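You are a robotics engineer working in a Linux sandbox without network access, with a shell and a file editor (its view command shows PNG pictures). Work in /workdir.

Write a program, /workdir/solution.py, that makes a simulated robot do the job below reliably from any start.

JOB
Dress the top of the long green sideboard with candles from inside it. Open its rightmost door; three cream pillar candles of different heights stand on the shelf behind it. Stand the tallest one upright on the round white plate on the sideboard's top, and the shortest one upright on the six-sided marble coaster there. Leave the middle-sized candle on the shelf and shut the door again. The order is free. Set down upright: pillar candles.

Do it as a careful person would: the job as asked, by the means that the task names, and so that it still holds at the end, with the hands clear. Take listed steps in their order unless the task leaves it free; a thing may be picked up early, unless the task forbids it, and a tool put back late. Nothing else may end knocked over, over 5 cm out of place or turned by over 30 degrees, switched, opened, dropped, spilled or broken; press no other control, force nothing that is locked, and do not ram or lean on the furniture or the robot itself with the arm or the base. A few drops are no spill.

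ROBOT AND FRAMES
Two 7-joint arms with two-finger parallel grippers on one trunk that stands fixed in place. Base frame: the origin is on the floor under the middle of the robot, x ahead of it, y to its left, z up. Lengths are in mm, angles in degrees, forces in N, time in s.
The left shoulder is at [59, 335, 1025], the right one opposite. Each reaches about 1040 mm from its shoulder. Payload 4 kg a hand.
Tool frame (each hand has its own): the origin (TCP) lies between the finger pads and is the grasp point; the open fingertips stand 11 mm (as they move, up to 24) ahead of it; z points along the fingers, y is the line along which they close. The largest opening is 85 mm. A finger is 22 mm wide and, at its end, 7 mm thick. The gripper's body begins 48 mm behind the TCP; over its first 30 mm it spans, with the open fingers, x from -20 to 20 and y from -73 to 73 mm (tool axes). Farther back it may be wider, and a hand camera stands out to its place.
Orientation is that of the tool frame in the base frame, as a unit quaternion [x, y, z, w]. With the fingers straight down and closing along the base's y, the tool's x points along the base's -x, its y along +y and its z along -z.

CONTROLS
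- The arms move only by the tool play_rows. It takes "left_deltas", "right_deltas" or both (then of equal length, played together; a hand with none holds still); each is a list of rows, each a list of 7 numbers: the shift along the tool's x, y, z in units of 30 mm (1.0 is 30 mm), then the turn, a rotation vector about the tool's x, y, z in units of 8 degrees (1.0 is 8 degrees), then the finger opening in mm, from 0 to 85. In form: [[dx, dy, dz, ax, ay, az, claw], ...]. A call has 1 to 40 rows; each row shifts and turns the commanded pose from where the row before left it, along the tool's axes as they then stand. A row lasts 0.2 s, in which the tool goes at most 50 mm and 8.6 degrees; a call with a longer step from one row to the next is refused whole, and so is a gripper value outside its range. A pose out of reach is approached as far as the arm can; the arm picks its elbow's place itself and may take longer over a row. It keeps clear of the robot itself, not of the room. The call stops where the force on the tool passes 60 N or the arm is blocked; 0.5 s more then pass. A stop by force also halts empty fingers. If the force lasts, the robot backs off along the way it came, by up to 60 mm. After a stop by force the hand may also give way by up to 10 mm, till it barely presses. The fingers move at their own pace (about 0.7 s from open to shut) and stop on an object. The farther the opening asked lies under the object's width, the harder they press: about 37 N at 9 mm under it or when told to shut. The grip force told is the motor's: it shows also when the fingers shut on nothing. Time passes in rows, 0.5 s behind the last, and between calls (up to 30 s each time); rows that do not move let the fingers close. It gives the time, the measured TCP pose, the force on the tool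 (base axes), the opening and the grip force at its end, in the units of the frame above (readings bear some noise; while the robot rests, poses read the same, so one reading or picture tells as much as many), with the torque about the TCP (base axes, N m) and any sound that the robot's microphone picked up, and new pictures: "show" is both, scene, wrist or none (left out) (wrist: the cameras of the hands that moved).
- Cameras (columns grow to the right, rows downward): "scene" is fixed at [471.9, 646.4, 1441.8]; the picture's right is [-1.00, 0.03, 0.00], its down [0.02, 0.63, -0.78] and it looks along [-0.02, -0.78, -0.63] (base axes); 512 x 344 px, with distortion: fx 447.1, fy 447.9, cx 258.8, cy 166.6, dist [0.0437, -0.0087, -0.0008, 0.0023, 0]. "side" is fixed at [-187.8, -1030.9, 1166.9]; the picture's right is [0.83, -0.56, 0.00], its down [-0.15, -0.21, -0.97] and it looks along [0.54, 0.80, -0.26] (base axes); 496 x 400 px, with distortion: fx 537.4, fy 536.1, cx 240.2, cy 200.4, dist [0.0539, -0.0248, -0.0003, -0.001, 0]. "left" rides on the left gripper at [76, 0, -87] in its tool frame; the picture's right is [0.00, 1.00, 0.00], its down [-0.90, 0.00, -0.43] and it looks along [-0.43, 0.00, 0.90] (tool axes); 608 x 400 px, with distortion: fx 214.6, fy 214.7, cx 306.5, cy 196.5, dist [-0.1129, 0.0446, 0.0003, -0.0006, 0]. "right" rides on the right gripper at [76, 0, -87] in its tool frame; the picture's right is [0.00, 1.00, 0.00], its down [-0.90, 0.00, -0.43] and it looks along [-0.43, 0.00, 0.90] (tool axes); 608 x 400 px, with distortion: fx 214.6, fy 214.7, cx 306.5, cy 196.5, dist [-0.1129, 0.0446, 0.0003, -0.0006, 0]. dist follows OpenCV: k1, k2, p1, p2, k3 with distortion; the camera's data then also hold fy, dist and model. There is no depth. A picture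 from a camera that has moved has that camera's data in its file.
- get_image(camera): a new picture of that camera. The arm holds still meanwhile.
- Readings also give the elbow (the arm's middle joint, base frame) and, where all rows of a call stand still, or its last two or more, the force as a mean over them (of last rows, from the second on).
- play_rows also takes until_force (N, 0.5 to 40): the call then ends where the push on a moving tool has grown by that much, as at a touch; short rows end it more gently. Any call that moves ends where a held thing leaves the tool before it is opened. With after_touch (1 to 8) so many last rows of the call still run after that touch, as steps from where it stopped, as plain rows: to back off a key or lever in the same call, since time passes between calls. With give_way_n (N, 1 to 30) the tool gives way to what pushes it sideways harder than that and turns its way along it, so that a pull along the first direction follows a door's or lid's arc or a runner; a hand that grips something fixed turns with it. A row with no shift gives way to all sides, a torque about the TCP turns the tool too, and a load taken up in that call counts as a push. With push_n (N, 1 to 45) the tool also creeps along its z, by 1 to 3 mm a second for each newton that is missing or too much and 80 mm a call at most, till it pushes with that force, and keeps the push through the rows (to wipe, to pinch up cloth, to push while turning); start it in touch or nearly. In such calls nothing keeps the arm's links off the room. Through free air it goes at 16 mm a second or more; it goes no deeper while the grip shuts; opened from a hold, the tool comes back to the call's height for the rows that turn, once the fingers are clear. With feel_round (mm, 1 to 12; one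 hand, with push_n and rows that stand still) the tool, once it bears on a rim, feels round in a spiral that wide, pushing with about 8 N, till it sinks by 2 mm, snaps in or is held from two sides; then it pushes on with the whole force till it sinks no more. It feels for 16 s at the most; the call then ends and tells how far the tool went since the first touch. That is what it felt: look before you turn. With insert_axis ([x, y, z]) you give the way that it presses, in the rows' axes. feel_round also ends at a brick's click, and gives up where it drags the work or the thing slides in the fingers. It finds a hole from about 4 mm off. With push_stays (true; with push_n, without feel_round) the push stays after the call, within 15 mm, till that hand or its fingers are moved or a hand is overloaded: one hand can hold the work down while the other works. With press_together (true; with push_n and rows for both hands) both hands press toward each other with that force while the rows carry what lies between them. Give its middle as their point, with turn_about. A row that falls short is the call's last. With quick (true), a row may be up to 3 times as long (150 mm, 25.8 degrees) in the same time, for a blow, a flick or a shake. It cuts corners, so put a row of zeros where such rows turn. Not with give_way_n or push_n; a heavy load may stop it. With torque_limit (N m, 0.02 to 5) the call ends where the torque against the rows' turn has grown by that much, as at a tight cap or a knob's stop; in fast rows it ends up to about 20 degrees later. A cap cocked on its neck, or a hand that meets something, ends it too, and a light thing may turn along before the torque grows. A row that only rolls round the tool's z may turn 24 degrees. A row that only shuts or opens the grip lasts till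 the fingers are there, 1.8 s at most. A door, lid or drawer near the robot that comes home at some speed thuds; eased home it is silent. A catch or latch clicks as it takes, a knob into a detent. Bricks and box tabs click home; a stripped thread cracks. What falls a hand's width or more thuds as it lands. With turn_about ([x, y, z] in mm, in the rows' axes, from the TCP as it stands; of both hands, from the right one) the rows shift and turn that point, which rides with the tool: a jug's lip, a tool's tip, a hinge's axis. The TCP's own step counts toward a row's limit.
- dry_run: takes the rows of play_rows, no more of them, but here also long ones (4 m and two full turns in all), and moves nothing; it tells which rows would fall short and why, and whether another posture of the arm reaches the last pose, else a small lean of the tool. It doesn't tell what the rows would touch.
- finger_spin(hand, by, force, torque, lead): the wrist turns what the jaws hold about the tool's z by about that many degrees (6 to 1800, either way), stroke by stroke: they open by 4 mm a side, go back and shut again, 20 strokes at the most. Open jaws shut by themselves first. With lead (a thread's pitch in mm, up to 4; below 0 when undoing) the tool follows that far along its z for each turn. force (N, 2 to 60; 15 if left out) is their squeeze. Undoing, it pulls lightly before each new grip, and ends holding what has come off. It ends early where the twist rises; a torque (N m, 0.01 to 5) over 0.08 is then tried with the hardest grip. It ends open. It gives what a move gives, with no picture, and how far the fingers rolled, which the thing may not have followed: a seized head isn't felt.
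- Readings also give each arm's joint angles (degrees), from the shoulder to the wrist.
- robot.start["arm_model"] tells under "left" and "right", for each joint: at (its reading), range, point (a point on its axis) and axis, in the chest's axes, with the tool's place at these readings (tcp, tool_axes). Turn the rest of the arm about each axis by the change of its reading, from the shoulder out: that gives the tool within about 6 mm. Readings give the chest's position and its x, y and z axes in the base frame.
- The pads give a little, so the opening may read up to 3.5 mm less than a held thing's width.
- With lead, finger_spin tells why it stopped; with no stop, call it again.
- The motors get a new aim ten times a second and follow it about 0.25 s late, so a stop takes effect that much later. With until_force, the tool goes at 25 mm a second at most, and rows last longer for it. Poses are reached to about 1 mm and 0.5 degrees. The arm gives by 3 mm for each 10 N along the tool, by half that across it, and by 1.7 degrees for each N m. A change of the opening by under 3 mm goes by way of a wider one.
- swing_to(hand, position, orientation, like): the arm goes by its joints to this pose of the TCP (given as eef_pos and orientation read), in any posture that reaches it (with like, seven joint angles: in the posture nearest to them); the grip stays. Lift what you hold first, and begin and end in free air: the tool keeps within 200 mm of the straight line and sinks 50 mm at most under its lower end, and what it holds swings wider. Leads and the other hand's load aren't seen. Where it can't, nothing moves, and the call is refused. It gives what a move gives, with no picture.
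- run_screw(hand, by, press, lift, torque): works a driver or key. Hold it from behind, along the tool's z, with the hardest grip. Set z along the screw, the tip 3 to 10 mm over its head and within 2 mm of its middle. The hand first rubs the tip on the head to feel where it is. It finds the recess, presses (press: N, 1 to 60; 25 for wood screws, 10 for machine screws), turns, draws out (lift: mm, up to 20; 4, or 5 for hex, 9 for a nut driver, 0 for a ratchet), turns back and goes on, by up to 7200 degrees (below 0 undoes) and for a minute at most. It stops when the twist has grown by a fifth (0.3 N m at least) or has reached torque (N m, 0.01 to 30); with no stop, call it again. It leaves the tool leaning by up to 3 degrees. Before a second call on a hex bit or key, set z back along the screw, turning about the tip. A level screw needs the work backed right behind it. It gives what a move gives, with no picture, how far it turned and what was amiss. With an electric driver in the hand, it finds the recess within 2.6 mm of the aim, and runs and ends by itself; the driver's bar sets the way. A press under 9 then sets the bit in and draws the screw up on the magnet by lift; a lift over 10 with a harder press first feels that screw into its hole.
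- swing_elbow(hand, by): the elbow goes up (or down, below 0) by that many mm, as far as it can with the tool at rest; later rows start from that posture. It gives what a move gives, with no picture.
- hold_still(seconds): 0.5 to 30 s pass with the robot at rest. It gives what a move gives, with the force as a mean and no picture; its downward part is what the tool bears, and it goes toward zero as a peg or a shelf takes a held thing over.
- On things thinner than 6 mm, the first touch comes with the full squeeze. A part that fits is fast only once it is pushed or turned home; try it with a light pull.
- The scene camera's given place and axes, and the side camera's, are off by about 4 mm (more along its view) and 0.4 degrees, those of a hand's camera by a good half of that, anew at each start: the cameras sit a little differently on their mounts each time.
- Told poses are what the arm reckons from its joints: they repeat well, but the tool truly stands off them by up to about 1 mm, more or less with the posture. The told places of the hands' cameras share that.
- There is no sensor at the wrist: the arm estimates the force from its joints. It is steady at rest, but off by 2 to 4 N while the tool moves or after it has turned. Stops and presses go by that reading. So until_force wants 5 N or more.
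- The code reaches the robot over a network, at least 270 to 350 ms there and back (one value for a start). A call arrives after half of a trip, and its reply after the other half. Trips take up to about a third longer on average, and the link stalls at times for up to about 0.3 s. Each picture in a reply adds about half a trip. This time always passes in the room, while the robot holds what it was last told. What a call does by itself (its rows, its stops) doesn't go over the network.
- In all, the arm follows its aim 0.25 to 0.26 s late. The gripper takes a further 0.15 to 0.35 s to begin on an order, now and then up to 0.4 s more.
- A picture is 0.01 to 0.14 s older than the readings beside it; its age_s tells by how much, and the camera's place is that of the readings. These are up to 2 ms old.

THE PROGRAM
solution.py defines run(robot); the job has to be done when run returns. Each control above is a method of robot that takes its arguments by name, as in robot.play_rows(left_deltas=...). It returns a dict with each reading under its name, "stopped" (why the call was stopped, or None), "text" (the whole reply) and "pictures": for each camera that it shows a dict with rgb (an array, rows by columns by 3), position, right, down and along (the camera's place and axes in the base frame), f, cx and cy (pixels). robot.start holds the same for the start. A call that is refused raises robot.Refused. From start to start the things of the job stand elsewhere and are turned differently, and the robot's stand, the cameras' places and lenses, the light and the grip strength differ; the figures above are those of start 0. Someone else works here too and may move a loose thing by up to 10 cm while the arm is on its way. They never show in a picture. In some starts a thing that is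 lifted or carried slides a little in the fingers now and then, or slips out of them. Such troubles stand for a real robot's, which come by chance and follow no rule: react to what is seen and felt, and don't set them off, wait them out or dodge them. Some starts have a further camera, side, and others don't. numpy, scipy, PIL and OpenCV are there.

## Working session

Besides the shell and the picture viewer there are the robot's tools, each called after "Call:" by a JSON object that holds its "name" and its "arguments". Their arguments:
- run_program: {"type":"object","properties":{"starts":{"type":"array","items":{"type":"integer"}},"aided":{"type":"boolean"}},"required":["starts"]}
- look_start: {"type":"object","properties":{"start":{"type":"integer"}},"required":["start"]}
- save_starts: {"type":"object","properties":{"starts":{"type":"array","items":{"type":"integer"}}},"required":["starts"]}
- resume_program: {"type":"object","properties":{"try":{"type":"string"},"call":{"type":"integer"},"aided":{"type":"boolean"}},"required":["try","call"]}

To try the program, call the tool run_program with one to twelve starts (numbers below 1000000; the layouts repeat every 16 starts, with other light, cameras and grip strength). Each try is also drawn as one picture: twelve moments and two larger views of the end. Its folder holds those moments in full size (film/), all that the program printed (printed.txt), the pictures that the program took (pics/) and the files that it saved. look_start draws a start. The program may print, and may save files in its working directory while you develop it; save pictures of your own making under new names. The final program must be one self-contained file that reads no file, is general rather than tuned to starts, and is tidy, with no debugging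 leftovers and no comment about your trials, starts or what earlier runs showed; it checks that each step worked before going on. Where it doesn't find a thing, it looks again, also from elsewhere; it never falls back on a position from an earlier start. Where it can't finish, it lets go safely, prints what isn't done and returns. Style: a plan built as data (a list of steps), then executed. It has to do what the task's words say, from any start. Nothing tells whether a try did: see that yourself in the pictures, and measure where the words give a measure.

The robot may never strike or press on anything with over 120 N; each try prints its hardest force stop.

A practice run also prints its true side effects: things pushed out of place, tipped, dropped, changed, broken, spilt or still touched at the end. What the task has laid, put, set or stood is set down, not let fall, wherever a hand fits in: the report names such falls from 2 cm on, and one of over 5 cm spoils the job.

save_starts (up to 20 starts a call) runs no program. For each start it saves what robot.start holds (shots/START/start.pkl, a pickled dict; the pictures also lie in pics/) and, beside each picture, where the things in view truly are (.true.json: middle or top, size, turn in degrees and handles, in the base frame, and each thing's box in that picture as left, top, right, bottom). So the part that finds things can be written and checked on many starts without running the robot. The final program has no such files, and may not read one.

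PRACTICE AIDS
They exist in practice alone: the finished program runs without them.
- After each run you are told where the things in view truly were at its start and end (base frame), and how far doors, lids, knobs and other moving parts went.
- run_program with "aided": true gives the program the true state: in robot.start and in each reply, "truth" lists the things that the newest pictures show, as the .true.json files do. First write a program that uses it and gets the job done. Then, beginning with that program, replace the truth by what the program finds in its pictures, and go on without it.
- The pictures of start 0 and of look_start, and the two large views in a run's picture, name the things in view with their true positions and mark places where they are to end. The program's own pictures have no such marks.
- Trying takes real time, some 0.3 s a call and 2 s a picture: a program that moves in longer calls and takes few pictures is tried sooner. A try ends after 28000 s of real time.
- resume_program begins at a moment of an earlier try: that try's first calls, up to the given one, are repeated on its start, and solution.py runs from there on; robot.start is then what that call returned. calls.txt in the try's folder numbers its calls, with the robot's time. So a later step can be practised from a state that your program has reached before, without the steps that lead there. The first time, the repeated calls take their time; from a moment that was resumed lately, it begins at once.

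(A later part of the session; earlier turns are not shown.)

```bash
cd /workdir/dev; wc -l *.py; cat p1_geo.py
```

```text
    54 base.py
    66 d_log.py
    18 d_truth.py
    36 e1.py
    36 e2.py
    31 e3.py
    21 ev.py
    34 kin0.py
    11 layouts.py
    14 lk.py
    11 mont.py
   365 old_p4_job.py
   306 p1_geo.py
   401 p2_plan.py
   230 p3_vision.py
   118 p4_drive.py
   450 p5_job.py
    18 t9.py
    20 t9b.py
    28 t_mc.py
    18 t_plan.py
     9 t_site.py
    73 t_vis.py
    32 viz.py
    23 vt.py
  2423 total
"""Dress the green sideboard with two of the pillar candles that stand inside it.

Lengths are in mm and angles in degrees. All planning is done in the sideboard's own frame, which
is found from pictures: its origin lies on the floor under the hinge of the rightmost door, u points
into the sideboard, v to the left along its front and z up.
"""
from dataclasses import dataclass, replace

import cv2
import numpy as np
from scipy import ndimage, optimize
from scipy.spatial.transform import Rotation

HANDS = ("left", "right")
UP = np.array([0.0, 0.0, 1.0])

# The furniture's measures.
TOP_Z, TOP_FRONT, TOP_BACK = 760.0, 11.0, 460.0
SHELF_Z, SHELF_FRONT = 475.0, 85.0
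DOOR_FACE, DOOR_WIDTH, DOOR_FOOT_Z, DOOR_TOP_Z = -5.0, 495.0, 232.0, 738.0
TAB_V, TAB_WIDTH, TAB_SPACING, TAB_LIP, TAB_LIP_Z = 467.0, 35.0, 77.0, -25.0, 729.0
CANDLE_RADIUS, CANDLE_MASS = 35.0, 0.0035   # the mass in kg for each mm of height
OPEN_GAP, TAB_GAP, CANDLE_SQUEEZE = 85.0, 62.0, 50.0

# Room kept free, as boxes (low corner, high corner) and upright cylinders (u, v, radius, foot, top).
CARCASS = [
    ((TOP_FRONT, -5, 717), (TOP_BACK, 2100, TOP_Z)),                    # top
    ((12, -5, 0), (TOP_BACK, 9, TOP_Z)),                                # right wall
    ((0, 0, 622), (90, 36, 678)),                                       # upper hinge
    ((SHELF_FRONT, 0, 0), (TOP_BACK, 2100, SHELF_Z)),                   # shelf
    ((DOOR_FACE, 503, 0), (16, 2100, DOOR_TOP_Z)),                      # other doors
    ((TAB_LIP, 526, 726), (TOP_FRONT, 562, 742)),                       # next door's tab
    ((TOP_BACK - 15, -100, 0), (900, 2100, 2400)),                      # back and wall
    ((-320, -1600, 0), (700, -340, 1120)),                              # side table and its load
]
ORNAMENTS = [
    ((208, 216, TOP_Z), (336, 342, 1270)),                              # lamp
    ((190, 535, TOP_Z), (265, 600, 975)),                               # bowl's end with its tag
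    ((110, 575, TOP_Z), (370, 700, 975)),
    ((50, 660, TOP_Z), (TOP_BACK, 1150, 975)),                          # bowl
    ((50, 1100, TOP_Z), (TOP_BACK, 2100, 1600)),                        # what stands beyond it
]
LAMPSHADE = (272, 279, 215, 1255, 1560)
DOOR = [((DOOR_FACE, 0, DOOR_FOOT_Z), (15, DOOR_WIDTH, DOOR_TOP_Z)),
        ((TAB_LIP, 449, 726), (10, 485, 742))]

# The robot's own trunk, in the base frame.
TRUNK_BOXES = [((-92, -465, 695), (172, 465, 740)), ((-110, -110, 1520), (110, 110, 1800))]
TRUNK_POSTS = [(0, 0, 80, 0, 700), (-39, 0, 35, 740, 1800),
               (60, 330, 52, 740, 1040), (60, -330, 52, 740, 1040)]

# The hand as balls in the tool frame: x, y, z, radius, and how much of a jaw's travel each shares.
FINGER_BALLS = np.array([(x, side * y, z, r, side * share) for side in (-1, 1) for x in (-8, 8)
                         for y, z, r, share in ((46.5, 9, 4, 1), (46.5, -6, 4, 1), (52, -24, 7, 1),
                                                (67, -40, 8, 0.9))])
HAND_BALLS = np.array([(0, 56, -63, 17, 0.4), (0, -56, -63, 17, -0.4), (0, 54, -88, 17, 0),
                       (0, -54, -88, 17, 0), (0, 22, -68, 22, 0), (0, -22, -68, 22, 0),
                       (83, 10, -98, 22, 0), (83, -10, -98, 22, 0), (-40, 0, -102, 26, 0),
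                       (60, 28, -153, 25, 0), (60, -28, -153, 25, 0), (60, 0, -153, 25, 0),
                       (0, 0, -112, 41, 0), (0, 0, -148, 41, 0), (0, 0, -184, 40, 0),
                       (0, 0, -220, 41, 0), (0, 0, -262, 48, 0), (0, 0, -309, 60, 0)])
UPPER_ARM = [(0.4, 56), (0.55, 56), (0.7, 56), (0.85, 62), (1.0, 72)]   # share of the link, radius
FOREARM = [(0.2, 60), (0.4, 52), (0.6, 50), (0.8, 54)]
CAMERA_AT = np.array([76.0, 0.0, -87.0])
LINK_LOADS = np.array([5.05, 3.09, 1.13])   # kg that act at the ends of upper arm, forearm and hand
SHOULDER_TORQUE = 34.2                      # N m; with more than this to bear, the shoulder cannot lift


class Failure(Exception):
    """A step could not be done."""


# ---------------------------------------------------------------- geometry

def vectors(*parts):
    """Stack numbers or arrays, broadcast against each other, along a new last axis."""
    return np.stack(np.broadcast_arrays(*parts), -1).astype(float)


def length(v):
    return np.sqrt(np.einsum("...i,...i->...", v, v))


def direction(heading, pitch=0.0):
    """The unit vector with this heading, pitched down by this much."""
    h, p = np.radians(heading), np.radians(pitch)
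    return vectors(np.cos(h) * np.cos(p), np.sin(h) * np.cos(p), -np.sin(p))


def about_z(angle):
    return np.stack([direction(angle), direction(angle + 90.0), direction(angle, -90.0)], -1)


def tool_axes(heading, pitch, roll=0.0):
    """Tool axes whose fingers point that way; with no roll the camera rides on top."""
    heading, pitch, roll = np.broadcast_arrays(heading, pitch, roll)
    level = np.stack([direction(heading, pitch - 90.0), direction(heading - 90.0),
                      direction(heading, pitch)], -1)
    return level @ about_z(roll)


def turned(axes, v):
    return (axes @ np.asarray(v, float)[..., None])[..., 0]


def turn_between(a, b):
    """The rotation vector (radians, outer frame) that takes axes a to axes b."""
    return Rotation.from_matrix(b @ np.swapaxes(a, -1, -2)).as_rotvec()


@dataclass(frozen=True)
class Site:
    """Where the sideboard stands in the base frame."""
    x: float = 0.0
    y: float = 0.0
    yaw: float = 0.0

    @property
    def axes(self):
        return about_z(self.yaw)

    def to_base(self, points):
        return points @ self.axes.T + (self.x, self.y, 0.0)

    def from_base(self, points):
        return (np.asarray(points, float) - (self.x, self.y, 0.0)) @ self.axes


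@dataclass(frozen=True)
class Candle:
    """An upright candle: the middle of its foot, and its height."""
    u: float
    v: float
    z: float
    height: float

    @property
    def foot(self):
        return np.array([self.u, self.v, self.z])

    @property
    def inside(self):
        return self.z < DOOR_TOP_Z

    def post(self, slack=0.0):
        return self.u, self.v, CANDLE_RADIUS - slack, self.z, self.z + self.height


@dataclass(frozen=True)
class Stand:
    """A flat thing to stand a candle on, and how far from its middle a candle may end."""
    radius: float
    corners: int
    rim_z: float
    thickness: float
    bed_z: float
    leeway: float


STANDS = {"plate": Stand(radius=100.0, corners=0, rim_z=TOP_Z + 20, thickness=3.0, bed_z=TOP_Z + 6, leeway=28.0),
          "coaster": Stand(radius=50.0, corners=6, rim_z=TOP_Z + 8, thickness=8.0, bed_z=TOP_Z + 8, leeway=16.0)}


def box_distance(points, boxes):
    """Distance from each point to the nearest box; below 0 inside one."""
    parts, nearest = np.moveaxis(points, -1, 0).astype(np.float32), np.float32(1e4)
    for low, high in boxes:
        out = [np.maximum(a - part, part - b) for part, a, b in zip(parts, low, high)]
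        outside = np.sqrt(sum(np.maximum(o, 0) ** 2 for o in out))
        nearest = np.minimum(nearest, outside + np.minimum(np.maximum.reduce(out), 0))
    return nearest


def post_distance(points, posts):
    """Distance from each point to the nearest upright cylinder; below 0 inside one."""
    (x, y, z), nearest = np.moveaxis(points, -1, 0), np.full(points.shape[:-1], 1e4)
    for u, v, radius, foot, top in posts:
        side, end = np.sqrt((x - u) ** 2 + (y - v) ** 2) - radius, np.maximum(foot - z, z - top)
        outside = np.sqrt(np.maximum(side, 0) ** 2 + np.maximum(end, 0) ** 2)
        nearest = np.minimum(nearest, outside + np.minimum(np.maximum(side, end), 0))
    return nearest


def ball_distance(points, balls):
    """Distance from each point to the nearest ball (rows of x, y, z, radius)."""
    flat, balls = points.reshape(-1, 3).astype(np.float32), balls.astype(np.float32)
    nearest = []
    for part in np.array_split(flat, len(flat) * len(balls) // 200_000 + 1):
        squares = (part ** 2).sum(1)[:, None] - 2 * part @ balls[:, :3].T + (balls[:, :3] ** 2).sum(1)
        nearest.append((np.sqrt(np.maximum(squares, 0)) - balls[:, 3]).min(1))
    return np.concatenate(nearest).reshape(points.shape[:-1])


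@dataclass(frozen=True)
class Room:
    """All that an arm has to keep clear of. A door angle of None leaves the door out."""
    site: Site
    door: object = 0.0
    posts: tuple = ()
    balls: object = None

    def trunk_distance(self, points):
        points = self.site.to_base(points)
        return np.minimum(box_distance(points, TRUNK_BOXES), post_distance(points, TRUNK_POSTS))

    def distance(self, points):
        nearest = np.minimum(box_distance(points, CARCASS + ORNAMENTS), self.trunk_distance(points))
        nearest = np.minimum(nearest, post_distance(points, (LAMPSHADE, *self.posts)))
        if self.door is not None:
            nearest = np.minimum(nearest, box_distance(points @ about_z(self.door), DOOR))
        if self.balls is not None:
            nearest = np.minimum(nearest, ball_distance(points, self.balls))
        return nearest


class Arm:
    """One arm's kinematics in the sideboard's frame, for many postures at once."""

    def __init__(self, start, hand, site):
        model = start["arm_model"][hand]
        axes = site.axes.T @ np.array(start["chest axes"]).T
        chest = site.from_base(start["chest position"])
        self.hand = hand
        self.home = np.array(model["at"], float)
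        self.low, self.high = np.array(model["range"], float).T
        self.points = np.array(model["point"]) @ axes.T + chest
        spins = np.array(model["axis"]) @ axes.T
        self.spins = spins / length(spins)[:, None]
        self.skews = np.cross(np.eye(3), self.spins[:, None])
        self.tcp = axes @ model["tcp"] + chest
        self.tool = Rotation.from_matrix(axes @ np.array(model["tool_axes"]).T).as_matrix()
        self.shoulder = self.points[1]
        self.wrist_back = length(self.tcp - self.points[5])
        self.span = length(self.points[3] - self.shoulder) + length(self.points[5] - self.points[3])

    def pose(self, q):
        """TCP, tool axes, joint places and Jacobian (metres, radians) of each posture."""
        angles = np.radians(q - self.home)[..., None, None]
        own = np.eye(3) + np.sin(angles) * self.skews + (1 - np.cos(angles)) * (self.skews @ self.skews)
        axes, places, spins = np.eye(3), [np.broadcast_to(self.points[0], (len(q), 3))], []
        for i, link in enumerate(np.diff(np.vstack([self.points, self.tcp]), axis=0)):
            axes = axes @ own[:, i]
            spins.append(axes @ self.spins[i])
            places.append(places[-1] + axes @ link)
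        tcp, joints, spins = places[-1], np.stack(places[:-1], 1), np.stack(spins, 1)
        jacobian = np.concatenate([np.cross(spins, tcp[:, None] - joints) / 1000, spins], 2)
        return tcp, axes @ self.tool, joints, jacobian.transpose(0, 2, 1)

    def approach(self, q, tcp, axes, rounds, damping=1e-5):
        """Move each posture to its pose by the least joint travel, as the arm itself does."""
        for _ in range(rounds):
            at, now, _, jacobian = self.pose(q)
            miss = np.hstack([(tcp - at) / 1000, turn_between(now, axes)])[..., None]
            back = jacobian.transpose(0, 2, 1)
            step = np.degrees(back @ np.linalg.solve(jacobian @ back + damping * np.eye(6), miss))[..., 0]
            q = q + step * np.minimum(1, 45 / (np.abs(step).max(1, keepdims=True) + 1e-9))
        return q

    def may_reach(self, tcp, axes):
        return length(tcp - self.wrist_back * axes[..., 2] - self.shoulder) < self.span

    def balls(self, pose, gap):
        """Middles (posture, ball, 3) and radii of the balls that cover fingers, hand and arm."""
        tcp, axes, joints, _ = pose
        local, radii = hand_balls(gap)
        links = [(joints[:, a] + share * (joints[:, b] - joints[:, a]), radius)
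                 for a, b, parts in ((1, 3, UPPER_ARM), (3, 5, FOREARM)) for share, radius in parts]
        middles = np.concatenate([tcp[:, None] + local @ axes.transpose(0, 2, 1),
                                  np.stack([middle for middle, _ in links], 1)], 1)
        return middles, np.r_[radii, [radius for _, radius in links]]

    def volume(self, postures, gap=OPEN_GAP, grow=0.0):
        """The room that these postures take up, as rows of x, y, z, radius."""
        middles, radii = self.balls(self.pose(np.atleast_2d(postures)), gap)
        radii = np.broadcast_to(radii + grow, middles.shape[:2])
        balls = np.concatenate([middles, radii[..., None]], 2).reshape(-1, 4)
        return balls[np.unique(np.round(balls / 25), axis=0, return_index=True)[1]]

    def strain(self, pose, mass):
        """The torque (N m) with which the shoulder bears the arm and a mass (kg) in its hand."""
        tcp, _, joints, jacobian = pose
        links = np.diff(np.concatenate([joints[:, 1::2], tcp[:, None]], 1), axis=1) / 1000
        lever = ((LINK_LOADS + np.reshape(mass, (-1, 1)))[..., None] * links).sum(1)
        return 9.81 * np.abs((np.cross(lever, UP) * jacobian[:, 3:, 1]).sum(1))

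    def margin(self, q, room, gap=OPEN_GAP, pose=None, mass=0.0):
        """How safe each posture is, in mm or their like: the least of its clearances and reserves."""
        pose = pose or self.pose(q)
        middles, radii = self.balls(pose, gap)
        clear = least_clearance(room.distance(middles) - radii)
        inside = np.minimum(q - self.low, self.high - q).min(1)
        return np.minimum.reduce([clear, 2.0 * (inside - 2.0), 15 * (SHOULDER_TORQUE - self.strain(pose, mass))])


def least_clearance(gaps):
    """The least gap of each row of balls; the fingers' place is known best, so theirs count more."""
    count = len(FINGER_BALLS)
    return np.minimum(2.5 * gaps[:, :count].min(1), gaps[:, count:].min(1))


def hand_balls(gap):
    balls = np.vstack([FINGER_BALLS, HAND_BALLS])
    local = balls[:, :3].copy()
    local[:, 1] -= balls[:, 4] * (OPEN_GAP - gap) / 2
    local[:, 2] += np.abs(balls[:, 4]) * (OPEN_GAP - gap) * 0.18
    return local, balls[:, 3]
```

```bash
cd /workdir/dev; cat p2_plan.py
```

```text
# ---------------------------------------------------------------- planning

AMPLE = 22.0    # a margin beyond this makes a route no better
LEAST = 1.5     # a route with less margin is given up


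class Routes:
    """A batch of candidate tool paths for one arm, each with the postures it leads through.

    Every entry of `data` has one row per route. Routes branch over options, grow by straight legs
    and are dropped as soon as they come too near to anything.
    """

    def __init__(self, arm, **data):
        self.arm = arm
        self.data = {"margin": np.array([AMPLE]), "cost": np.zeros(1), "mass": np.zeros(1),
                     **{name: np.asarray(value, float)[None] for name, value in data.items()}}

    def __len__(self):
        return len(self.data["margin"])

    def __getitem__(self, name):
        return self.data[name]

    def __setitem__(self, name, value):
        self.data[name] = value

    def keep(self, which):
        self.data = {name: value[which] for name, value in self.data.items()}
        return self

    def branch(self, **options):
        for name, values in options.items():
            count = len(self)
            self.keep(np.repeat(np.arange(count), len(values)))
            self[name] = np.tile(np.asarray(values, float), count)
        return self

    def worth(self):
        return self["margin"] - self["cost"]

    def prune(self, count, *kinds):
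        """Keep the best routes, taking in turn from each kind so that all kinds stay alive."""
        self.keep(np.argsort(-self.worth(), kind="stable"))
        if kinds and len(self):
            kind = np.unique(np.column_stack([self[name] for name in kinds]), axis=0, return_inverse=True)[1]
            seen, rank = {}, []
            for k in kind.ravel():
                seen[k] = seen.get(k, -1) + 1
                rank.append(seen[k])
            self.keep(np.argsort(rank, kind="stable"))
        return self.keep(slice(count))

    def limit(self, margin):
        self["margin"] = np.minimum(self["margin"], margin)
        return self.keep(self["margin"] >= LEAST)

    def begin(self, tcp, axes, room, gap, seeds, rng):
        """Find postures for each route's first pose, from random seeds."""
        self["tcp"], self["axes"] = tcp, axes
        self.keep(self.arm.may_reach(tcp, axes))
        local, radii = hand_balls(gap)
        middles = self["tcp"][:, None] + local @ self["axes"].transpose(0, 2, 1)
        self.limit(least_clearance(room.distance(middles) - radii))
        if len(self):
            self.branch(seed=np.arange(seeds))
            q = rng.uniform((-90, 15, -100, 40, -170, -90, -170), (90, 90, 100, 120, 170, 90, 170), (len(self), 7))
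            q = self.arm.approach(q, self["tcp"], self["axes"], 12, 2e-3)
            q = self.arm.approach(q, self["tcp"], self["axes"], 4)
            self["q"] = (q + 180) % 360 - 180
            self.judge(room, gap)
        return self

    def judge(self, room, gap):
        """Weigh the present postures: clearance, joint limits, singularity and the held candle."""
        pose = self.arm.pose(self["q"])
        tcp, axes, _, jacobian = pose
        agility = np.sqrt(np.abs(np.linalg.eigvalsh(jacobian @ jacobian.transpose(0, 2, 1))[:, 0]))
        margin = np.minimum(self.arm.margin(self["q"], room, gap, pose, self["mass"]), 600 * (agility - 0.012))
        if "load" in self.data:
            held = tcp[:, None] + self["load"] @ axes.transpose(0, 2, 1)
            margin = np.minimum(margin, room.distance(held).min(1) - CANDLE_RADIUS)
        missed = (length(tcp - self["tcp"]) > 2) | (length(turn_between(axes, self["axes"])) > 0.02)
        return self.limit(np.where(missed, -1, margin))

    def go(self, tcp, axes, room, gap):
        """Add a straight leg to these poses."""
        if not len(self):
            return self
        self["goal"], self["goal axes"] = tcp, axes
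        steps = max(length(tcp - self["tcp"]).max() / 25, length(turn_between(self["axes"], axes)).max() / 0.1)
        for left in range(int(steps) + 1, 0, -1):
            turn = turn_between(self["axes"], self["goal axes"]) / left
            self["tcp"] = self["tcp"] + (self["goal"] - self["tcp"]) / left
            self["axes"] = Rotation.from_rotvec(turn).as_matrix() @ self["axes"]
            self["q"] = self.arm.approach(self["q"], self["tcp"], self["axes"], 2)
            self[f"posture {len(self.data)}"] = self["q"]
            if not len(self.judge(room, gap)):
                break
        return self

    def ranked(self):
        """The routes one by one as plain dicts, best first."""
        for i in np.argsort(-self.worth()):
            route = {name: value[i] for name, value in self.data.items()}
            postures = [value for name, value in route.items() if name.startswith("posture")]
            yield {**route, "hand": self.arm.hand, "worth": route["margin"] - route["cost"],
                   "postures": np.array(postures + [route["q"]])}


def best_first(batches):
    return sorted((route for routes in batches for route in routes.ranked()), key=lambda r: -r["worth"])


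def joint_travel(a, b):
    """A measure of the work of swinging between postures; the big joints count most."""
    return np.abs(a - b) @ (1.0, 1.0, 0.8, 0.8, 0.4, 0.5, 0.25)


def swing_margin(arm, a, b, room, gap):
    """The least margin on the straight joint paths from postures a to postures b, and ahead."""
    a, b = np.broadcast_arrays(np.atleast_2d(a), np.atleast_2d(b))
    steps = int(np.clip(joint_travel(a, b).max() / 4, 4, 70))
    shares = np.linspace(0, 1, steps + 1)
    least, alive = np.full(len(a), np.inf), np.arange(len(a))
    ends = [arm.margin(end, room, gap)[:, None] for end in (a, b)]
    travel = joint_travel(a, b)[:, None]
    for offset in (2, 0, 1, 3):
        part = shares[offset::4]
        q = a[alive, None] + part[:, None] * (b - a)[alive, None]
        margin = arm.margin(q.reshape(-1, 7), room, gap).reshape(len(alive), len(part))
        wanted = np.minimum(np.minimum(ends[0][alive] - 2 + part * travel[alive] * 0.7,
                                       ends[1][alive] - 2 + (1 - part) * travel[alive] * 0.7), AMPLE)
        least[alive] = np.minimum(least[alive], (margin - wanted).min(1))
        alive = alive[least[alive] >= 0]
        if not len(alive):
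            break
    return least


def find_swing(arm, start, goal, room, gap, rng):
    """Postures that lead clear of everything from start to goal, or None."""
    if swing_margin(arm, start, goal, room, gap)[0] >= 0:
        return [goal]
    paths = [[[start]], [[goal]]]
    for spread in (15, 25, 40, 40, 60):
        vias = start + rng.uniform(-0.1, 1.1, (240, 1)) * (goal - start) + rng.normal(0, spread, (240, 7))
        vias = vias[arm.margin(vias, room, gap) > AMPLE][:90]
        if not len(vias):
            continue
        reached = []
        for tree in paths:
            costs = np.array([joint_travel(path[-1], vias) + 0.3 * path_travel(path) for path in tree])
            nearest = [tree[i] for i in costs.argmin(0)]
            clear = swing_margin(arm, np.array([path[-1] for path in nearest]), vias, room, gap) >= 0
            reached.append({i: nearest[i] + [vias[i]] for i in np.flatnonzero(clear)})
            tree.extend(reached[-1].values())
        joined = [reached[0][i] + reached[1][i][-2::-1] for i in reached[0] if i in reached[1]]
        if joined:
            return min(joined, key=path_travel)[1:]
    return None


def path_travel(path):
    return sum(joint_travel(a, b) for a, b in zip(path, path[1:]))


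def split_swing(arm, a, b):
    """Cut a swing into hops in which the tool keeps near its straight line, as swing_to demands."""
    shares = np.linspace(0, 1, 13)[:, None]
    tcp = arm.pose(a + shares * (b - a))[0]
    strays = length(tcp - (tcp[0] + shares * (tcp[-1] - tcp[0]))).max()
    if strays < 130 and tcp[:, 2].min() > min(tcp[0, 2], tcp[-1, 2]) - 30 and np.abs(b - a).max() < 150:
        return [b]
    return split_swing(arm, a, (a + b) / 2) + split_swing(arm, (a + b) / 2, b)


def tab_pose(angle, pitch, roll, back=0.0):
    """The pose that holds the door's tab by its two sides, or stands back from it along the fingers."""
    fingers = direction(0.0, pitch)
    corner = 21 * fingers + 11 * direction(0.0, pitch - 90.0)
    hold = vectors(DOOR_FACE - 4.5 - np.maximum(corner[..., 0], 11), TAB_V, TAB_LIP_Z + 10)
    return turned(about_z(angle), hold - back * fingers), tool_axes(angle, pitch, roll)


def widest_door(room):
    """The widest angle to which the door swings clear of the robot's trunk."""
    edge = vectors(np.array([TAB_LIP, DOOR_FACE, 15, 15]), np.array([485, DOOR_WIDTH, DOOR_WIDTH, DOOR_WIDTH]),
                   np.array([730, 730, 730, 400]))
    angles = np.arange(0.0, 91.0)
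    clear = room.trunk_distance(edge @ about_z(angles).transpose(0, 2, 1)).min(1) > 15
    return angles[np.cumprod(clear).sum() - 1]


def door_routes(arm, now, room, first, last, rng):
    """Ways to take the tab at one door angle and lead it to another."""
    routes = Routes(arm, gap=TAB_GAP).branch(pitch=(66, 74, 82, 90, 98, 106), roll=(0, 180))
    routes.begin(*tab_pose(first, routes["pitch"], routes["roll"], 75), replace(room, door=first), TAB_GAP, 40, rng)
    if not len(routes):
        return routes
    routes["start"] = routes["q"]
    routes["cost"] = joint_travel(routes["q"], now) / 60 + np.abs(routes["pitch"] - 86) / 10
    routes.prune(120, "pitch", "roll")
    free = replace(room, door=None)
    routes.go(*tab_pose(first, routes["pitch"], routes["roll"]), free, TAB_GAP)
    for angle in np.linspace(first, last, int(abs(last - first) / 6) + 2)[1:]:
        routes.go(*tab_pose(angle, routes["pitch"], routes["roll"]), free, TAB_GAP)
    return routes.go(*tab_pose(last, routes["pitch"], routes["roll"], 75), free, TAB_GAP)


LIFT, CARRY_Z, OUTSIDE_U = 14.0, TOP_Z + 65.0, -62.0
HELD_GAP = 2 * CANDLE_RADIUS


def grip_pose(grip, place):
    """The tool pose that holds an upright candle at a place: its foot's u, v, z and the hand's heading.

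    A grip has the tool's pitch and roll, the TCP's `rise` over the foot and how far the candle's
    axis stands `ahead` of the TCP.
    """
    rise, ahead, heading = np.asarray(grip["rise"]), np.asarray(grip["ahead"]), place[..., 3]
    return (place[..., :3] + rise[..., None] * UP - ahead[..., None] * direction(heading),
            tool_axes(heading, grip["pitch"], grip["roll"]))


def drawn_back(place, back, rise=0.0, bearing=0.0):
    """The place that lies this far back from another, against its heading turned by the bearing."""
    way = direction(place[..., 3] + bearing)
    return place + vectors(-back * way[..., 0], -back * way[..., 1], rise, 0.0)


def hand_margin(grip, place, room, gap):
    tcp, axes = grip_pose(grip, place)
    local, radii = hand_balls(gap)
    return least_clearance(room.distance(tcp[:, None] + local @ axes.transpose(0, 2, 1)) - radii)


class CandleRoutes(Routes):
    """Routes that go from place to place with one grip."""

    def lead(self, name, place, room, gap):
        if len(self):
            self[name] = self["place"] = np.broadcast_to(place, (len(self), 4))
            self.go(*grip_pose(self, self["place"]), room, gap)
        return self

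    def take_load(self, height):
        """From here on the routes carry the candle, as three balls along its axis."""
        heights = np.linspace(CANDLE_RADIUS + 25, max(height - 22, CANDLE_RADIUS + 25), 3)
        centres = vectors(self["ahead"][:, None], 0.0, heights - self["rise"][:, None])
        self["load"] = centres @ tool_axes(0.0, self["pitch"], self["roll"])
        self["mass"] = np.full(len(self), CANDLE_MASS * height)

    def choose_grips(self, candle, room, gap, firm):
        """Branch over the side grips of a candle that leave room for the hand.

        A firm grip lies well under the candle's top and in full view of the hand's camera.
        """
        self.branch(heading=np.arange(-75, 76, 5), pitch=np.arange(6, 39, 4), roll=(0,) if firm else (0, 180),
                    under=(30, 42, 60, 75) if firm else (20, 30, 42, 60, 75), ahead=(0, 6))
        pitch, under, ahead = np.radians(self["pitch"]), self["under"], self["ahead"]
        palm_to_rim = 48 - (CANDLE_RADIUS - ahead) * np.cos(pitch) - under * np.sin(pitch)
        palm_to_side = 48 * np.cos(pitch) - 20 * np.sin(pitch) - CANDLE_RADIUS + ahead
        self["rise"] = candle.height - under
        self["place"] = vectors(*candle.foot, self["heading"])
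        self["cost"] = (np.abs(self["pitch"] - 18) / 8 + self["roll"] / 40 + ahead / 4 + np.maximum(42 - under, 0) / 3
                        + np.abs(self["rise"] - 0.55 * candle.height) / 15)
        self.keep((self["rise"] >= 0.4 * candle.height) & (np.maximum(palm_to_rim, palm_to_side) >= 2))
        self.keep(self.arm.may_reach(*grip_pose(self, self["place"])))
        self.limit(hand_margin(self, self["place"], room, gap))
        self.limit(hand_margin(self, drawn_back(self["place"], 0, LIFT), room, HELD_GAP))
        self.limit(hand_margin(self, drawn_back(self["place"], 50), room, gap))
        self["tier"] = self["pitch"] // 14
        return self.prune(170, "heading", "roll", "tier")

    def add_way_in(self, now, room, candle, gap, rng):
        """Find the way from free air to each grip, planned backward from the grip."""
        self.begin(*grip_pose(self, self["place"]), room, gap, 14, rng)
        if not len(self):
            return self
        self["grip"], self["grip q"] = self["place"], self["q"]
        self["cost"] = self["cost"] + joint_travel(self["q"], now) / 100
        self.prune(200, "heading", "roll", "tier").branch(reach=(60, 125))
        self["cost"] = self["cost"] + (125 - self["reach"]) / 30
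        self.lead("stand off", drawn_back(self["grip"], self["reach"]), room, gap)
        if candle.inside:
            self.prune(110, "heading", "roll").branch(aside=(-70, 0, 70, 140), veer=(0, 0.5))
            self["cost"] = self["cost"] + np.abs(self["aside"]) / 200 + self["veer"]
            place = self["place"]
            self.lead("entry", vectors(OUTSIDE_U, place[:, 1] + self["aside"], place[:, 2] + 15,
                                       place[:, 3] * (1 - self["veer"])), room, gap)
        else:
            self.lead("entry", drawn_back(self["place"], 20, 40), room, gap)
        self["start"] = self["q"]
        self.prune(70, "heading", "roll")
        if len(self):
            self["q"], self["place"] = self["grip q"], self["grip"]
            self["tcp"], self["axes"] = grip_pose(self, self["grip"])
        return self

    def add_drawing(self, room):
        """Draw the lifted candle from among its neighbours."""
        self.branch(back=(40, 100), bearing=(-55, 0, 55))
        self["cost"] = self["cost"] + np.abs(self["bearing"]) / 55
        self.lead("drawn", drawn_back(self["place"], self["back"], 0, self["bearing"]), room, HELD_GAP)
        return self.prune(70, "heading", "roll", "bearing")

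    def add_way_out(self, room):
        """Take the candle out of the cupboard and raise it over the top's edge."""
        self.branch(shift=(-130, -60, 0, 60, 130), swerve=(-25, 0, 25))
        self["cost"] = self["cost"] + np.abs(self["shift"]) / 150 + np.abs(self["swerve"]) / 50
        place = self["place"] + vectors(0.0, self["shift"], 0.0, self["swerve"])
        self.lead("outside", vectors(OUTSIDE_U, *place.T[1:]), room, HELD_GAP)
        self["facing"] = self["place"][:, 3] // 10
        place = self.prune(200, "facing", "shift")["place"]
        self.lead("raised", vectors(OUTSIDE_U, place[:, 1], CARRY_Z, place[:, 3]), room, HELD_GAP)
        return self.prune(50, "facing", "tier")

    def add_way_down(self, room, spots):
        """Carry the candle over one of the spots (best first), set it down and draw the open hand back."""
        self.branch(spot=range(len(spots)), last=np.arange(-75, 76, 15), lead_in=(0, 110))
        self["cost"] = (self["cost"] + np.abs(self["last"] - self["place"][:, 3]) / 60 + self["lead_in"] / 200
                        + self["spot"] / 2)
        self["down"] = np.column_stack([spots[self["spot"].astype(int)], self["last"]])
        self.keep(self.arm.may_reach(*grip_pose(self, self["down"])))
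        self.limit(hand_margin(self, self["down"], room, OPEN_GAP)).prune(600, "spot", "last", "lead_in")
        height = CARRY_Z - spots[0, 2] if spots[0, 2] > DOOR_TOP_Z else LIFT
        self.lead("before", drawn_back(self["down"], self["lead_in"], height), room, HELD_GAP)
        self.lead("over", drawn_back(self["down"], 0, height), room, HELD_GAP)
        self.data.pop("load")
        self.lead("down", self["down"], room, HELD_GAP)
        return self.lead("away", drawn_back(self["down"], 110, LIFT), room, OPEN_GAP)


def fetch_routes(arm, now, room, candle, spots, gap, rng):
    """Ways for one arm to take a candle from the shelf or the top and stand it on one of the spots."""
    to_top = spots[0, 2] > DOOR_TOP_Z
    routes = CandleRoutes(arm, gap=gap).choose_grips(candle, room, gap, firm=to_top)
    if not len(routes) or not len(routes.add_way_in(now, room, candle, gap, rng)):
        return routes
    routes.take_load(candle.height)
    routes.lead("lifted", drawn_back(routes["grip"], 0, LIFT), room, HELD_GAP)
    if not candle.inside:
        routes.lead("raised", drawn_back(routes["grip"], 0, CARRY_Z - candle.z), room, HELD_GAP)
    elif len(routes.add_drawing(room)) and to_top:
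        routes.add_way_out(room)
    return routes.add_way_down(room, spots)


def placing_routes(arm, now, room, grip, place, height, spots):
    """Ways to stand a candle on one of the spots from the place where it is now held aloft."""
    tcp, axes = arm.pose(now[None])[:2]
    routes = CandleRoutes(arm, q=now, tcp=tcp[0], axes=axes[0], place=place, **grip)
    routes.take_load(height)
    return routes.add_way_down(room, spots)


def free_spots(room, z, shunned):
    """The spots near the front of the shelf or the top that have the most room round them, best first."""
    front = TOP_FRONT if z > DOOR_TOP_Z else SHELF_FRONT
    spots = vectors(front + np.array([[52.0], [85.0]]), np.arange(70.0, 480.0, 30.0), z).reshape(-1, 3)
    roominess = np.minimum(post_distance(spots + 4 * UP, room.posts), np.minimum(spots[:, 1], 540 - spots[:, 1]))
    roominess[length(spots - shunned) < 40] = 0
    best = np.argsort(-roominess)[:6]
    return spots[best[roominess[best] > CANDLE_RADIUS + 8]]


@dataclass(frozen=True)
class Outlook:
    """Points that a camera is to see, and the spans of distance, elevation and heading to see them from."""
    sights: np.ndarray
    distances: tuple
    elevations: tuple
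    headings: tuple


def view_routes(arm, now, room, outlook, blockers, shunned, rng):
    """Postures from which the hand's camera has all the sights in the open part of its picture."""
    sights, count = outlook.sights, 700
    routes = Routes(arm).branch(distance=rng.uniform(*outlook.distances, count))
    heading, elevation = rng.uniform(*outlook.headings, count), rng.uniform(*outlook.elevations, count)
    eye = sights.mean(0) - routes["distance"][:, None] * direction(heading, elevation)
    roll = rng.choice([0.0, 180.0], count) + rng.normal(0, 25, count)
    axes = tool_axes(heading, elevation, roll) @ Rotation.from_euler("y", 13, degrees=True).as_matrix()
    routes["eye"], routes["tcp"], routes["axes"] = eye, eye - turned(axes, CAMERA_AT), axes
    seen = (sights - eye[:, None]) @ axes
    tilt = np.degrees(np.arctan2(-seen[..., 0], seen[..., 2]))
    framed = (tilt > -10) & (tilt < 32) & (np.abs(seen[..., 1]) < seen[..., 2])
    lines = eye[:, None, None] + np.linspace(0.05, 0.85, 17)[:, None] * (sights - eye[:, None])[:, :, None]
    hidden = (replace(room, posts=(), balls=blockers).distance(lines) < 4).any(2)
    routes["cost"] = 12 * (hidden | ~framed).mean(1) * len(sights) ** 0.5 + routes["distance"] / 100
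    for place in shunned:
        routes["cost"] = routes["cost"] + np.maximum(160 - length(eye - place), 0) / 10
    routes.keep(arm.may_reach(routes["tcp"], axes)).prune(160)
    routes.begin(routes["tcp"], routes["axes"], room, OPEN_GAP, 5, rng)
    if len(routes):
        routes["start"] = routes["q"]
        routes["cost"] = routes["cost"] + joint_travel(routes["q"], now) / 80
    return routes.prune(25)
```

```bash
cd /workdir/dev; cat p3_vision.py
```

```text
# ---------------------------------------------------------------- seeing

# Weights on the logarithms of red, green and blue under which a thing outshines what lies round it.
BRASS, WHITE, CREAM = (1.3, 0.0, -0.5), (1.0, -0.6, 0.4), (-0.6, 0.0, 1.4)
ANY_COLOUR = (0.33, 0.33, 0.33), (1.0, 0.0, -1.0), (-0.7, 1.4, -0.7)
FAINT = 0.012   # a slope of these, for each pixel, under which an edge counts less
# One open jaw and half of the palm in the hand's own picture, in focal lengths from its middle.
JAW_OUTLINE = np.array([(0.25, 0.61), (0.29, 0.5), (0.21, 0.33), (0.21, 0.08), (0.36, 0.08), (0.56, 0.3),
                        (0.78, 0.32), (1.4, 1.0)])


class View:
    """A picture with its camera placed in the sideboard's frame. Pixels are complex: column + row * 1j."""

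    def __init__(self, picture, site):
        self.site = site
        self.eye = site.from_base(picture["position"])
        self.axes = site.axes.T @ np.column_stack([picture[name] for name in ("right", "down", "along")])
        self.lens = np.array([[picture["f"], 0, picture["cx"]], [0, picture.get("fy", picture["f"]), picture["cy"]],
                              [0, 0, 1]])
        self.dist = np.array(picture.get("dist", np.zeros(5)), float)
        self.colours = np.log(cv2.GaussianBlur(picture["rgb"].astype(np.float32), (0, 0), 1.0) + 10)
        self.clear = np.pad(np.ones(np.subtract(self.colours.shape[:2], 4), np.uint8), 2)

    def project(self, points):
        x, y, z = np.moveaxis((points - self.eye) @ self.axes, -1, 0)
        flat = (x + 1j * y) / np.maximum(z, 1.0)
        square = np.minimum(flat.real ** 2 + flat.imag ** 2, 3.5)
        k1, k2, p1, p2, k3 = self.dist
        skew = p2 + 1j * p1
        bent = flat * (1 + square * (k1 + square * (k2 + square * k3)) + 2 * (flat * np.conj(skew)).real) + square * skew
        return self.lens[0, 0] * bent.real + self.lens[0, 2] + 1j * (self.lens[1, 1] * bent.imag + self.lens[1, 2])

    def hide(self, points):
        """Mark what the convex body with these corners covers as unseen."""
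        if ((points - self.eye) @ self.axes[:, 2]).min() > 5:
            pixels = self.project(points)
            cv2.fillConvexPoly(self.clear, cv2.convexHull(vectors(pixels.real, pixels.imag).astype(np.int32)), 0)

    def hide_jaws(self, gap):
        side = JAW_OUTLINE - ((OPEN_GAP - gap) / 260, 0.0)
        corners = np.vstack([side, side[::-1] * (-1, 1)]) * np.diag(self.lens)[:2] + self.lens[:2, 2]
        cv2.fillPoly(self.clear, [corners.astype(np.int32)], 0)

    def hide_candle(self, candle):
        ring = candle.foot + (CANDLE_RADIUS + 4) * direction(np.arange(0, 360, 20))
        self.hide(np.vstack([ring - 2 * UP, ring + (candle.height + 4) * UP]))


class Edges:
    """A view's edges, each scaled against the strongest near it. Without a hue, any change of colour counts."""

    def __init__(self, view, hue=None):
        self.view, self.signed = view, hue is not None
        planes = view.colours @ np.transpose([hue] if self.signed else ANY_COLOUR)
        slopes = np.gradient(planes, axis=1) + 1j * np.gradient(planes, axis=0)
        strength = np.sqrt((np.abs(slopes) ** 2).sum(2))
        way = slopes[..., 0] / (strength + 1e-6) if self.signed else (slopes ** 2).sum(2) / (strength ** 2 + 1e-9)
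        strongest = np.hypot(ndimage.maximum_filter(strength, 7), FAINT)
        crisp = np.clip(2.5 - 3 * ndimage.uniform_filter(strength, 15) / strongest, 0, 1)
        sharp = view.clear * way * crisp * strength / strongest
        self.fields = {True: sharp, False: ndimage.gaussian_filter(sharp, 2.5)}

    def match(self, lines, exact=True):
        """How well each outline lies on edges, up to 1. Its lines run with the thing on their left."""
        total = weight = 0
        for line in lines:
            pixels = self.view.project(line)
            middle, run = (pixels[..., 1:] + pixels[..., :-1]) / 2, np.diff(pixels)
            size, way = np.minimum(np.abs(run), 30), np.conj(run) / (np.abs(run) + 1e-9)
            found = ndimage.map_coordinates(self.fields[exact], (middle.imag, middle.real), order=1)
            seen = ndimage.map_coordinates(self.view.clear, (middle.imag, middle.real), order=0)
            total = total - (size * ((found * way).imag if self.signed else (found * way ** 2).real)).sum(-1)
            weight = weight + (size * (0.3 + 0.7 * seen)).sum(-1)
        return total / (weight + 10)


def grid(*spans):
    return np.stack(np.meshgrid(*spans, indexing="ij"), -1).reshape(-1, len(spans)).astype(float)


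def span(middle, reach, step):
    return middle + step * np.arange(-round(reach / step), round(reach / step) + 1)


def best_of(score, *spans, tries=4):
    """Score a grid roughly, climb from its highest peaks, and give the best point with its exact score."""
    points, steps = grid(*spans), np.array([values[1] - values[0] for values in spans], float)
    scores = np.concatenate([score(*part.T, False) for part in np.array_split(points, len(points) // 2000 + 1)])
    table = scores.reshape([len(values) for values in spans])
    peaks = np.flatnonzero(table == ndimage.maximum_filter(table, 3))
    best = points[peaks[np.argsort(-scores[peaks])[:tries]]]
    around = steps * grid(*[(0, -0.5, 0.5, -1, 1) if len(spans) < 4 else (0, -0.7, 0.7)] * len(spans))
    for scale in (1, 0.6, 0.6, 0.3, 0.3, 0.15, 0.08):
        near = np.clip(best[:, None] + scale * around, points[0] - steps, points[-1] + steps)
        scores = score(*near.reshape(-1, len(spans)).T, True).reshape(len(best), -1)
        best = near[np.arange(len(best)), scores.argmax(1)]
    SCORE[0] = scores.max()
    return best[scores.max(1).argmax()], scores.max()


def polygon(corners, pieces):
    """The line through these corners, each side cut into so many pieces."""
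    shares = np.arange(pieces)[:, None] / pieces
    cuts = corners[..., :-1, None, :] + shares * np.diff(corners, axis=-2)[..., None, :]
    return np.concatenate([cuts.reshape(*corners.shape[:-2], -1, 3), corners[..., -1:, :]], -2)


def shifted(line, u, v, angle):
    """Copies of a line, each turned about the frame's upright axis and then shifted."""
    return line @ np.swapaxes(about_z(angle), -1, -2) + vectors(u, v, 0.0)[..., None, :]


def tab_outline(v, pieces=5):
    back, lip, side = (10.0, v, DOOR_TOP_Z + 3), (TAB_LIP, v, TAB_LIP_Z - 1), np.array([0, TAB_WIDTH / 2 + 1, 0])
    return polygon(np.array([back - side, back + side, lip + side, lip - side, back - side]), pieces)


def find_site(view, spans):
    """Place the sideboard by the tabs of its last two doors and its top's front edge.

    The spans are searched for the point midway between the tabs and for the turn of the view's frame.
    """
    brass, edges = Edges(view, BRASS), Edges(view)
    front = vectors(TOP_FRONT - 2, np.linspace(-480, 480, 49), TOP_Z - 2.5)

    def by_tabs(u, v, yaw, exact):
        tabs = (tab_outline(side * TAB_SPACING / 2, 5 if exact else 1) for side in (-1, 1))
        return brass.match([shifted(tab, u, v, yaw) for tab in tabs], exact)

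    def by_all(u, v, yaw, exact):
        return (2 * by_tabs(u, v, yaw, exact) + edges.match([shifted(front, u, v, yaw)], exact)) / 3

    (u, v, yaw), _ = best_of(by_tabs, *spans, tries=12)
    (u, v, yaw), match = best_of(by_all, span(u, 2, 2), span(v, 2, 2), span(yaw, 6, 0.4))
    origin = view.site.to_base((u, v, 0.0) - (TAB_V + TAB_SPACING / 2) * direction(yaw + 90))
    return Site(*origin[:2], view.site.yaw + yaw) if match > 0.5 else None


def find_door(view):
    """The door's angle, by where its tab is."""
    brass, tab = Edges(view, BRASS), tab_outline(TAB_V)

    def score(angle, out, exact):
        return brass.match([shifted(tab, *(out * direction(angle + 90).T)[:2], angle)], exact) - (out / 25) ** 2

    (angle, _), match = best_of(score, span(54, 56, 0.4), span(0, 4, 2))
    return max(angle, 0.0) if match > 0.5 else None


def find_stand(view, stand, expected=None):
    """Where a stand lies on the top. Less evidence will do at the place where it is expected."""
    white, sides = Edges(view, WHITE), stand.corners or 48
    rim = polygon((stand.radius + 1) * direction(np.linspace(0, 360, sides + 1)), 48 // sides)

    def score(u, v, turn, exact):
        middle, line = vectors(u, v, stand.rim_z)[:, None], shifted(rim, 0.0, 0.0, turn)
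        to_eye = (view.eye - middle) * (1, 1, 0)
        facing = np.clip(3 * (line * to_eye).sum(2) / (stand.radius * length(to_eye) + 1), 0, 1)
        bonus = 0 if expected is None else 0.2 * np.exp(-(length(vectors(u, v) - expected) / 25) ** 4)
        return white.match([middle + line - stand.thickness * facing[..., None] * UP], exact) + bonus

    (u, v, _), match = best_of(score, span(TOP_BACK / 2, TOP_BACK / 2 - 20, 7), span(310, 290, 7),
                               span(24, 24, 12) if stand.corners else (0, 1), tries=8)
    return np.array([u, v]) if match > 0.5 else None


def candle_outline(eye, foot, height, axes=np.eye(3)):
    """The lines of candles as seen from the eye: foot, two sides, and the far and near halves of the top's rim."""
    to_eye = turned(np.swapaxes(axes, -1, -2), eye - foot)
    facing = np.degrees(np.arctan2(to_eye[:, 1], to_eye[:, 0]))[:, None]
    half = np.degrees(np.arccos(CANDLE_RADIUS / np.maximum(length(to_eye[:, :2]), CANDLE_RADIUS)))[:, None]
    rise, shares = np.reshape(height, (-1, 1, 1)) * UP, np.linspace(-1, 1, 21)
    near = CANDLE_RADIUS * direction(facing + half * shares)
    far = CANDLE_RADIUS * direction(facing + 180 + (180 - half) * shares * (to_eye[:, 2] > height)[:, None])
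    upright = np.linspace(0.05, 0.95, 13)[:, None] * rise
    lines = [near, near[:, -1:] + upright, near[:, :1] + upright[:, ::-1], far + rise, near[:, ::-1] + rise]
    return [foot[:, None] + line @ np.swapaxes(axes, -1, -2) for line in lines]


def candle_match(view, inside):
    """A score for candle outlines: edges of any colour, and in the brown cupboard a paler inside too."""
    cream, edges = Edges(view, CREAM), Edges(view)
    if inside:
        return lambda lines, exact: (cream.match(lines, exact) + edges.match(lines, exact)) / 2
    return edges.match


def find_shelf_candles(view):
    """All the upright candles on the shelf that the view shows, each found by its foot and then measured."""
    found = []
    while len(found) < 4:
        cream = Edges(view, CREAM)
        (u, v), match = best_of(
            lambda u, v, exact: cream.match(candle_outline(view.eye, vectors(u, v, SHELF_Z), 60.0)[:3], exact),
            span(255, 150, 6), span(320, 280, 4), tries=10)
        SCORES.append(match)
        candle = match > 0.5 and fit_candle(view, Candle(u, v, SHELF_Z, 110.0), 4, 56)
        if not candle:
            break
        found.append(candle)
        view.hide_candle(candle)
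    return found


def fit_candle(view, guess, reach=20.0, height_reach=6.0):
    """The upright candle that stands about where one is expected."""
    match = candle_match(view, guess.inside)
    (u, v, height), fit = best_of(
        lambda u, v, height, exact: match(candle_outline(view.eye, vectors(u, v, guess.z), height), exact),
        span(guess.u, reach, 2.5), span(guess.v, reach, 2.5), span(guess.height, height_reach, 3), tries=6)
    return Candle(u, v, guess.z, height) if fit > 0.35 else None


def fit_grip(view, pose, grip, height):
    """How a candle sits between the fingers, which let it slide and tip in their own plane only."""
    (tcp, axes), match = pose, candle_match(view, pose[0][2] < DOOR_TOP_Z)

    def score(rise, ahead, pitch, aside, exact):
        upright = axes @ np.swapaxes(tool_axes(0.0, pitch, grip["roll"]), -1, -2)
        foot = tcp + turned(upright, vectors(ahead, aside, -rise))
        return match(candle_outline(view.eye, foot, height, upright), exact) - exact * ((pitch - grip["pitch"]) / 25) ** 2

    (rise, ahead, pitch, _), fit = best_of(score, span(grip["rise"] + 12, 24, 2), span(grip["ahead"] + 4, 16, 2),
                                           span(grip["pitch"], 9, 3), span(0, 4, 2), tries=8)
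    return {**grip, "rise": rise, "ahead": ahead, "pitch": pitch} if fit > 0.3 else None


SCORE = [0]; SCORES = []
```

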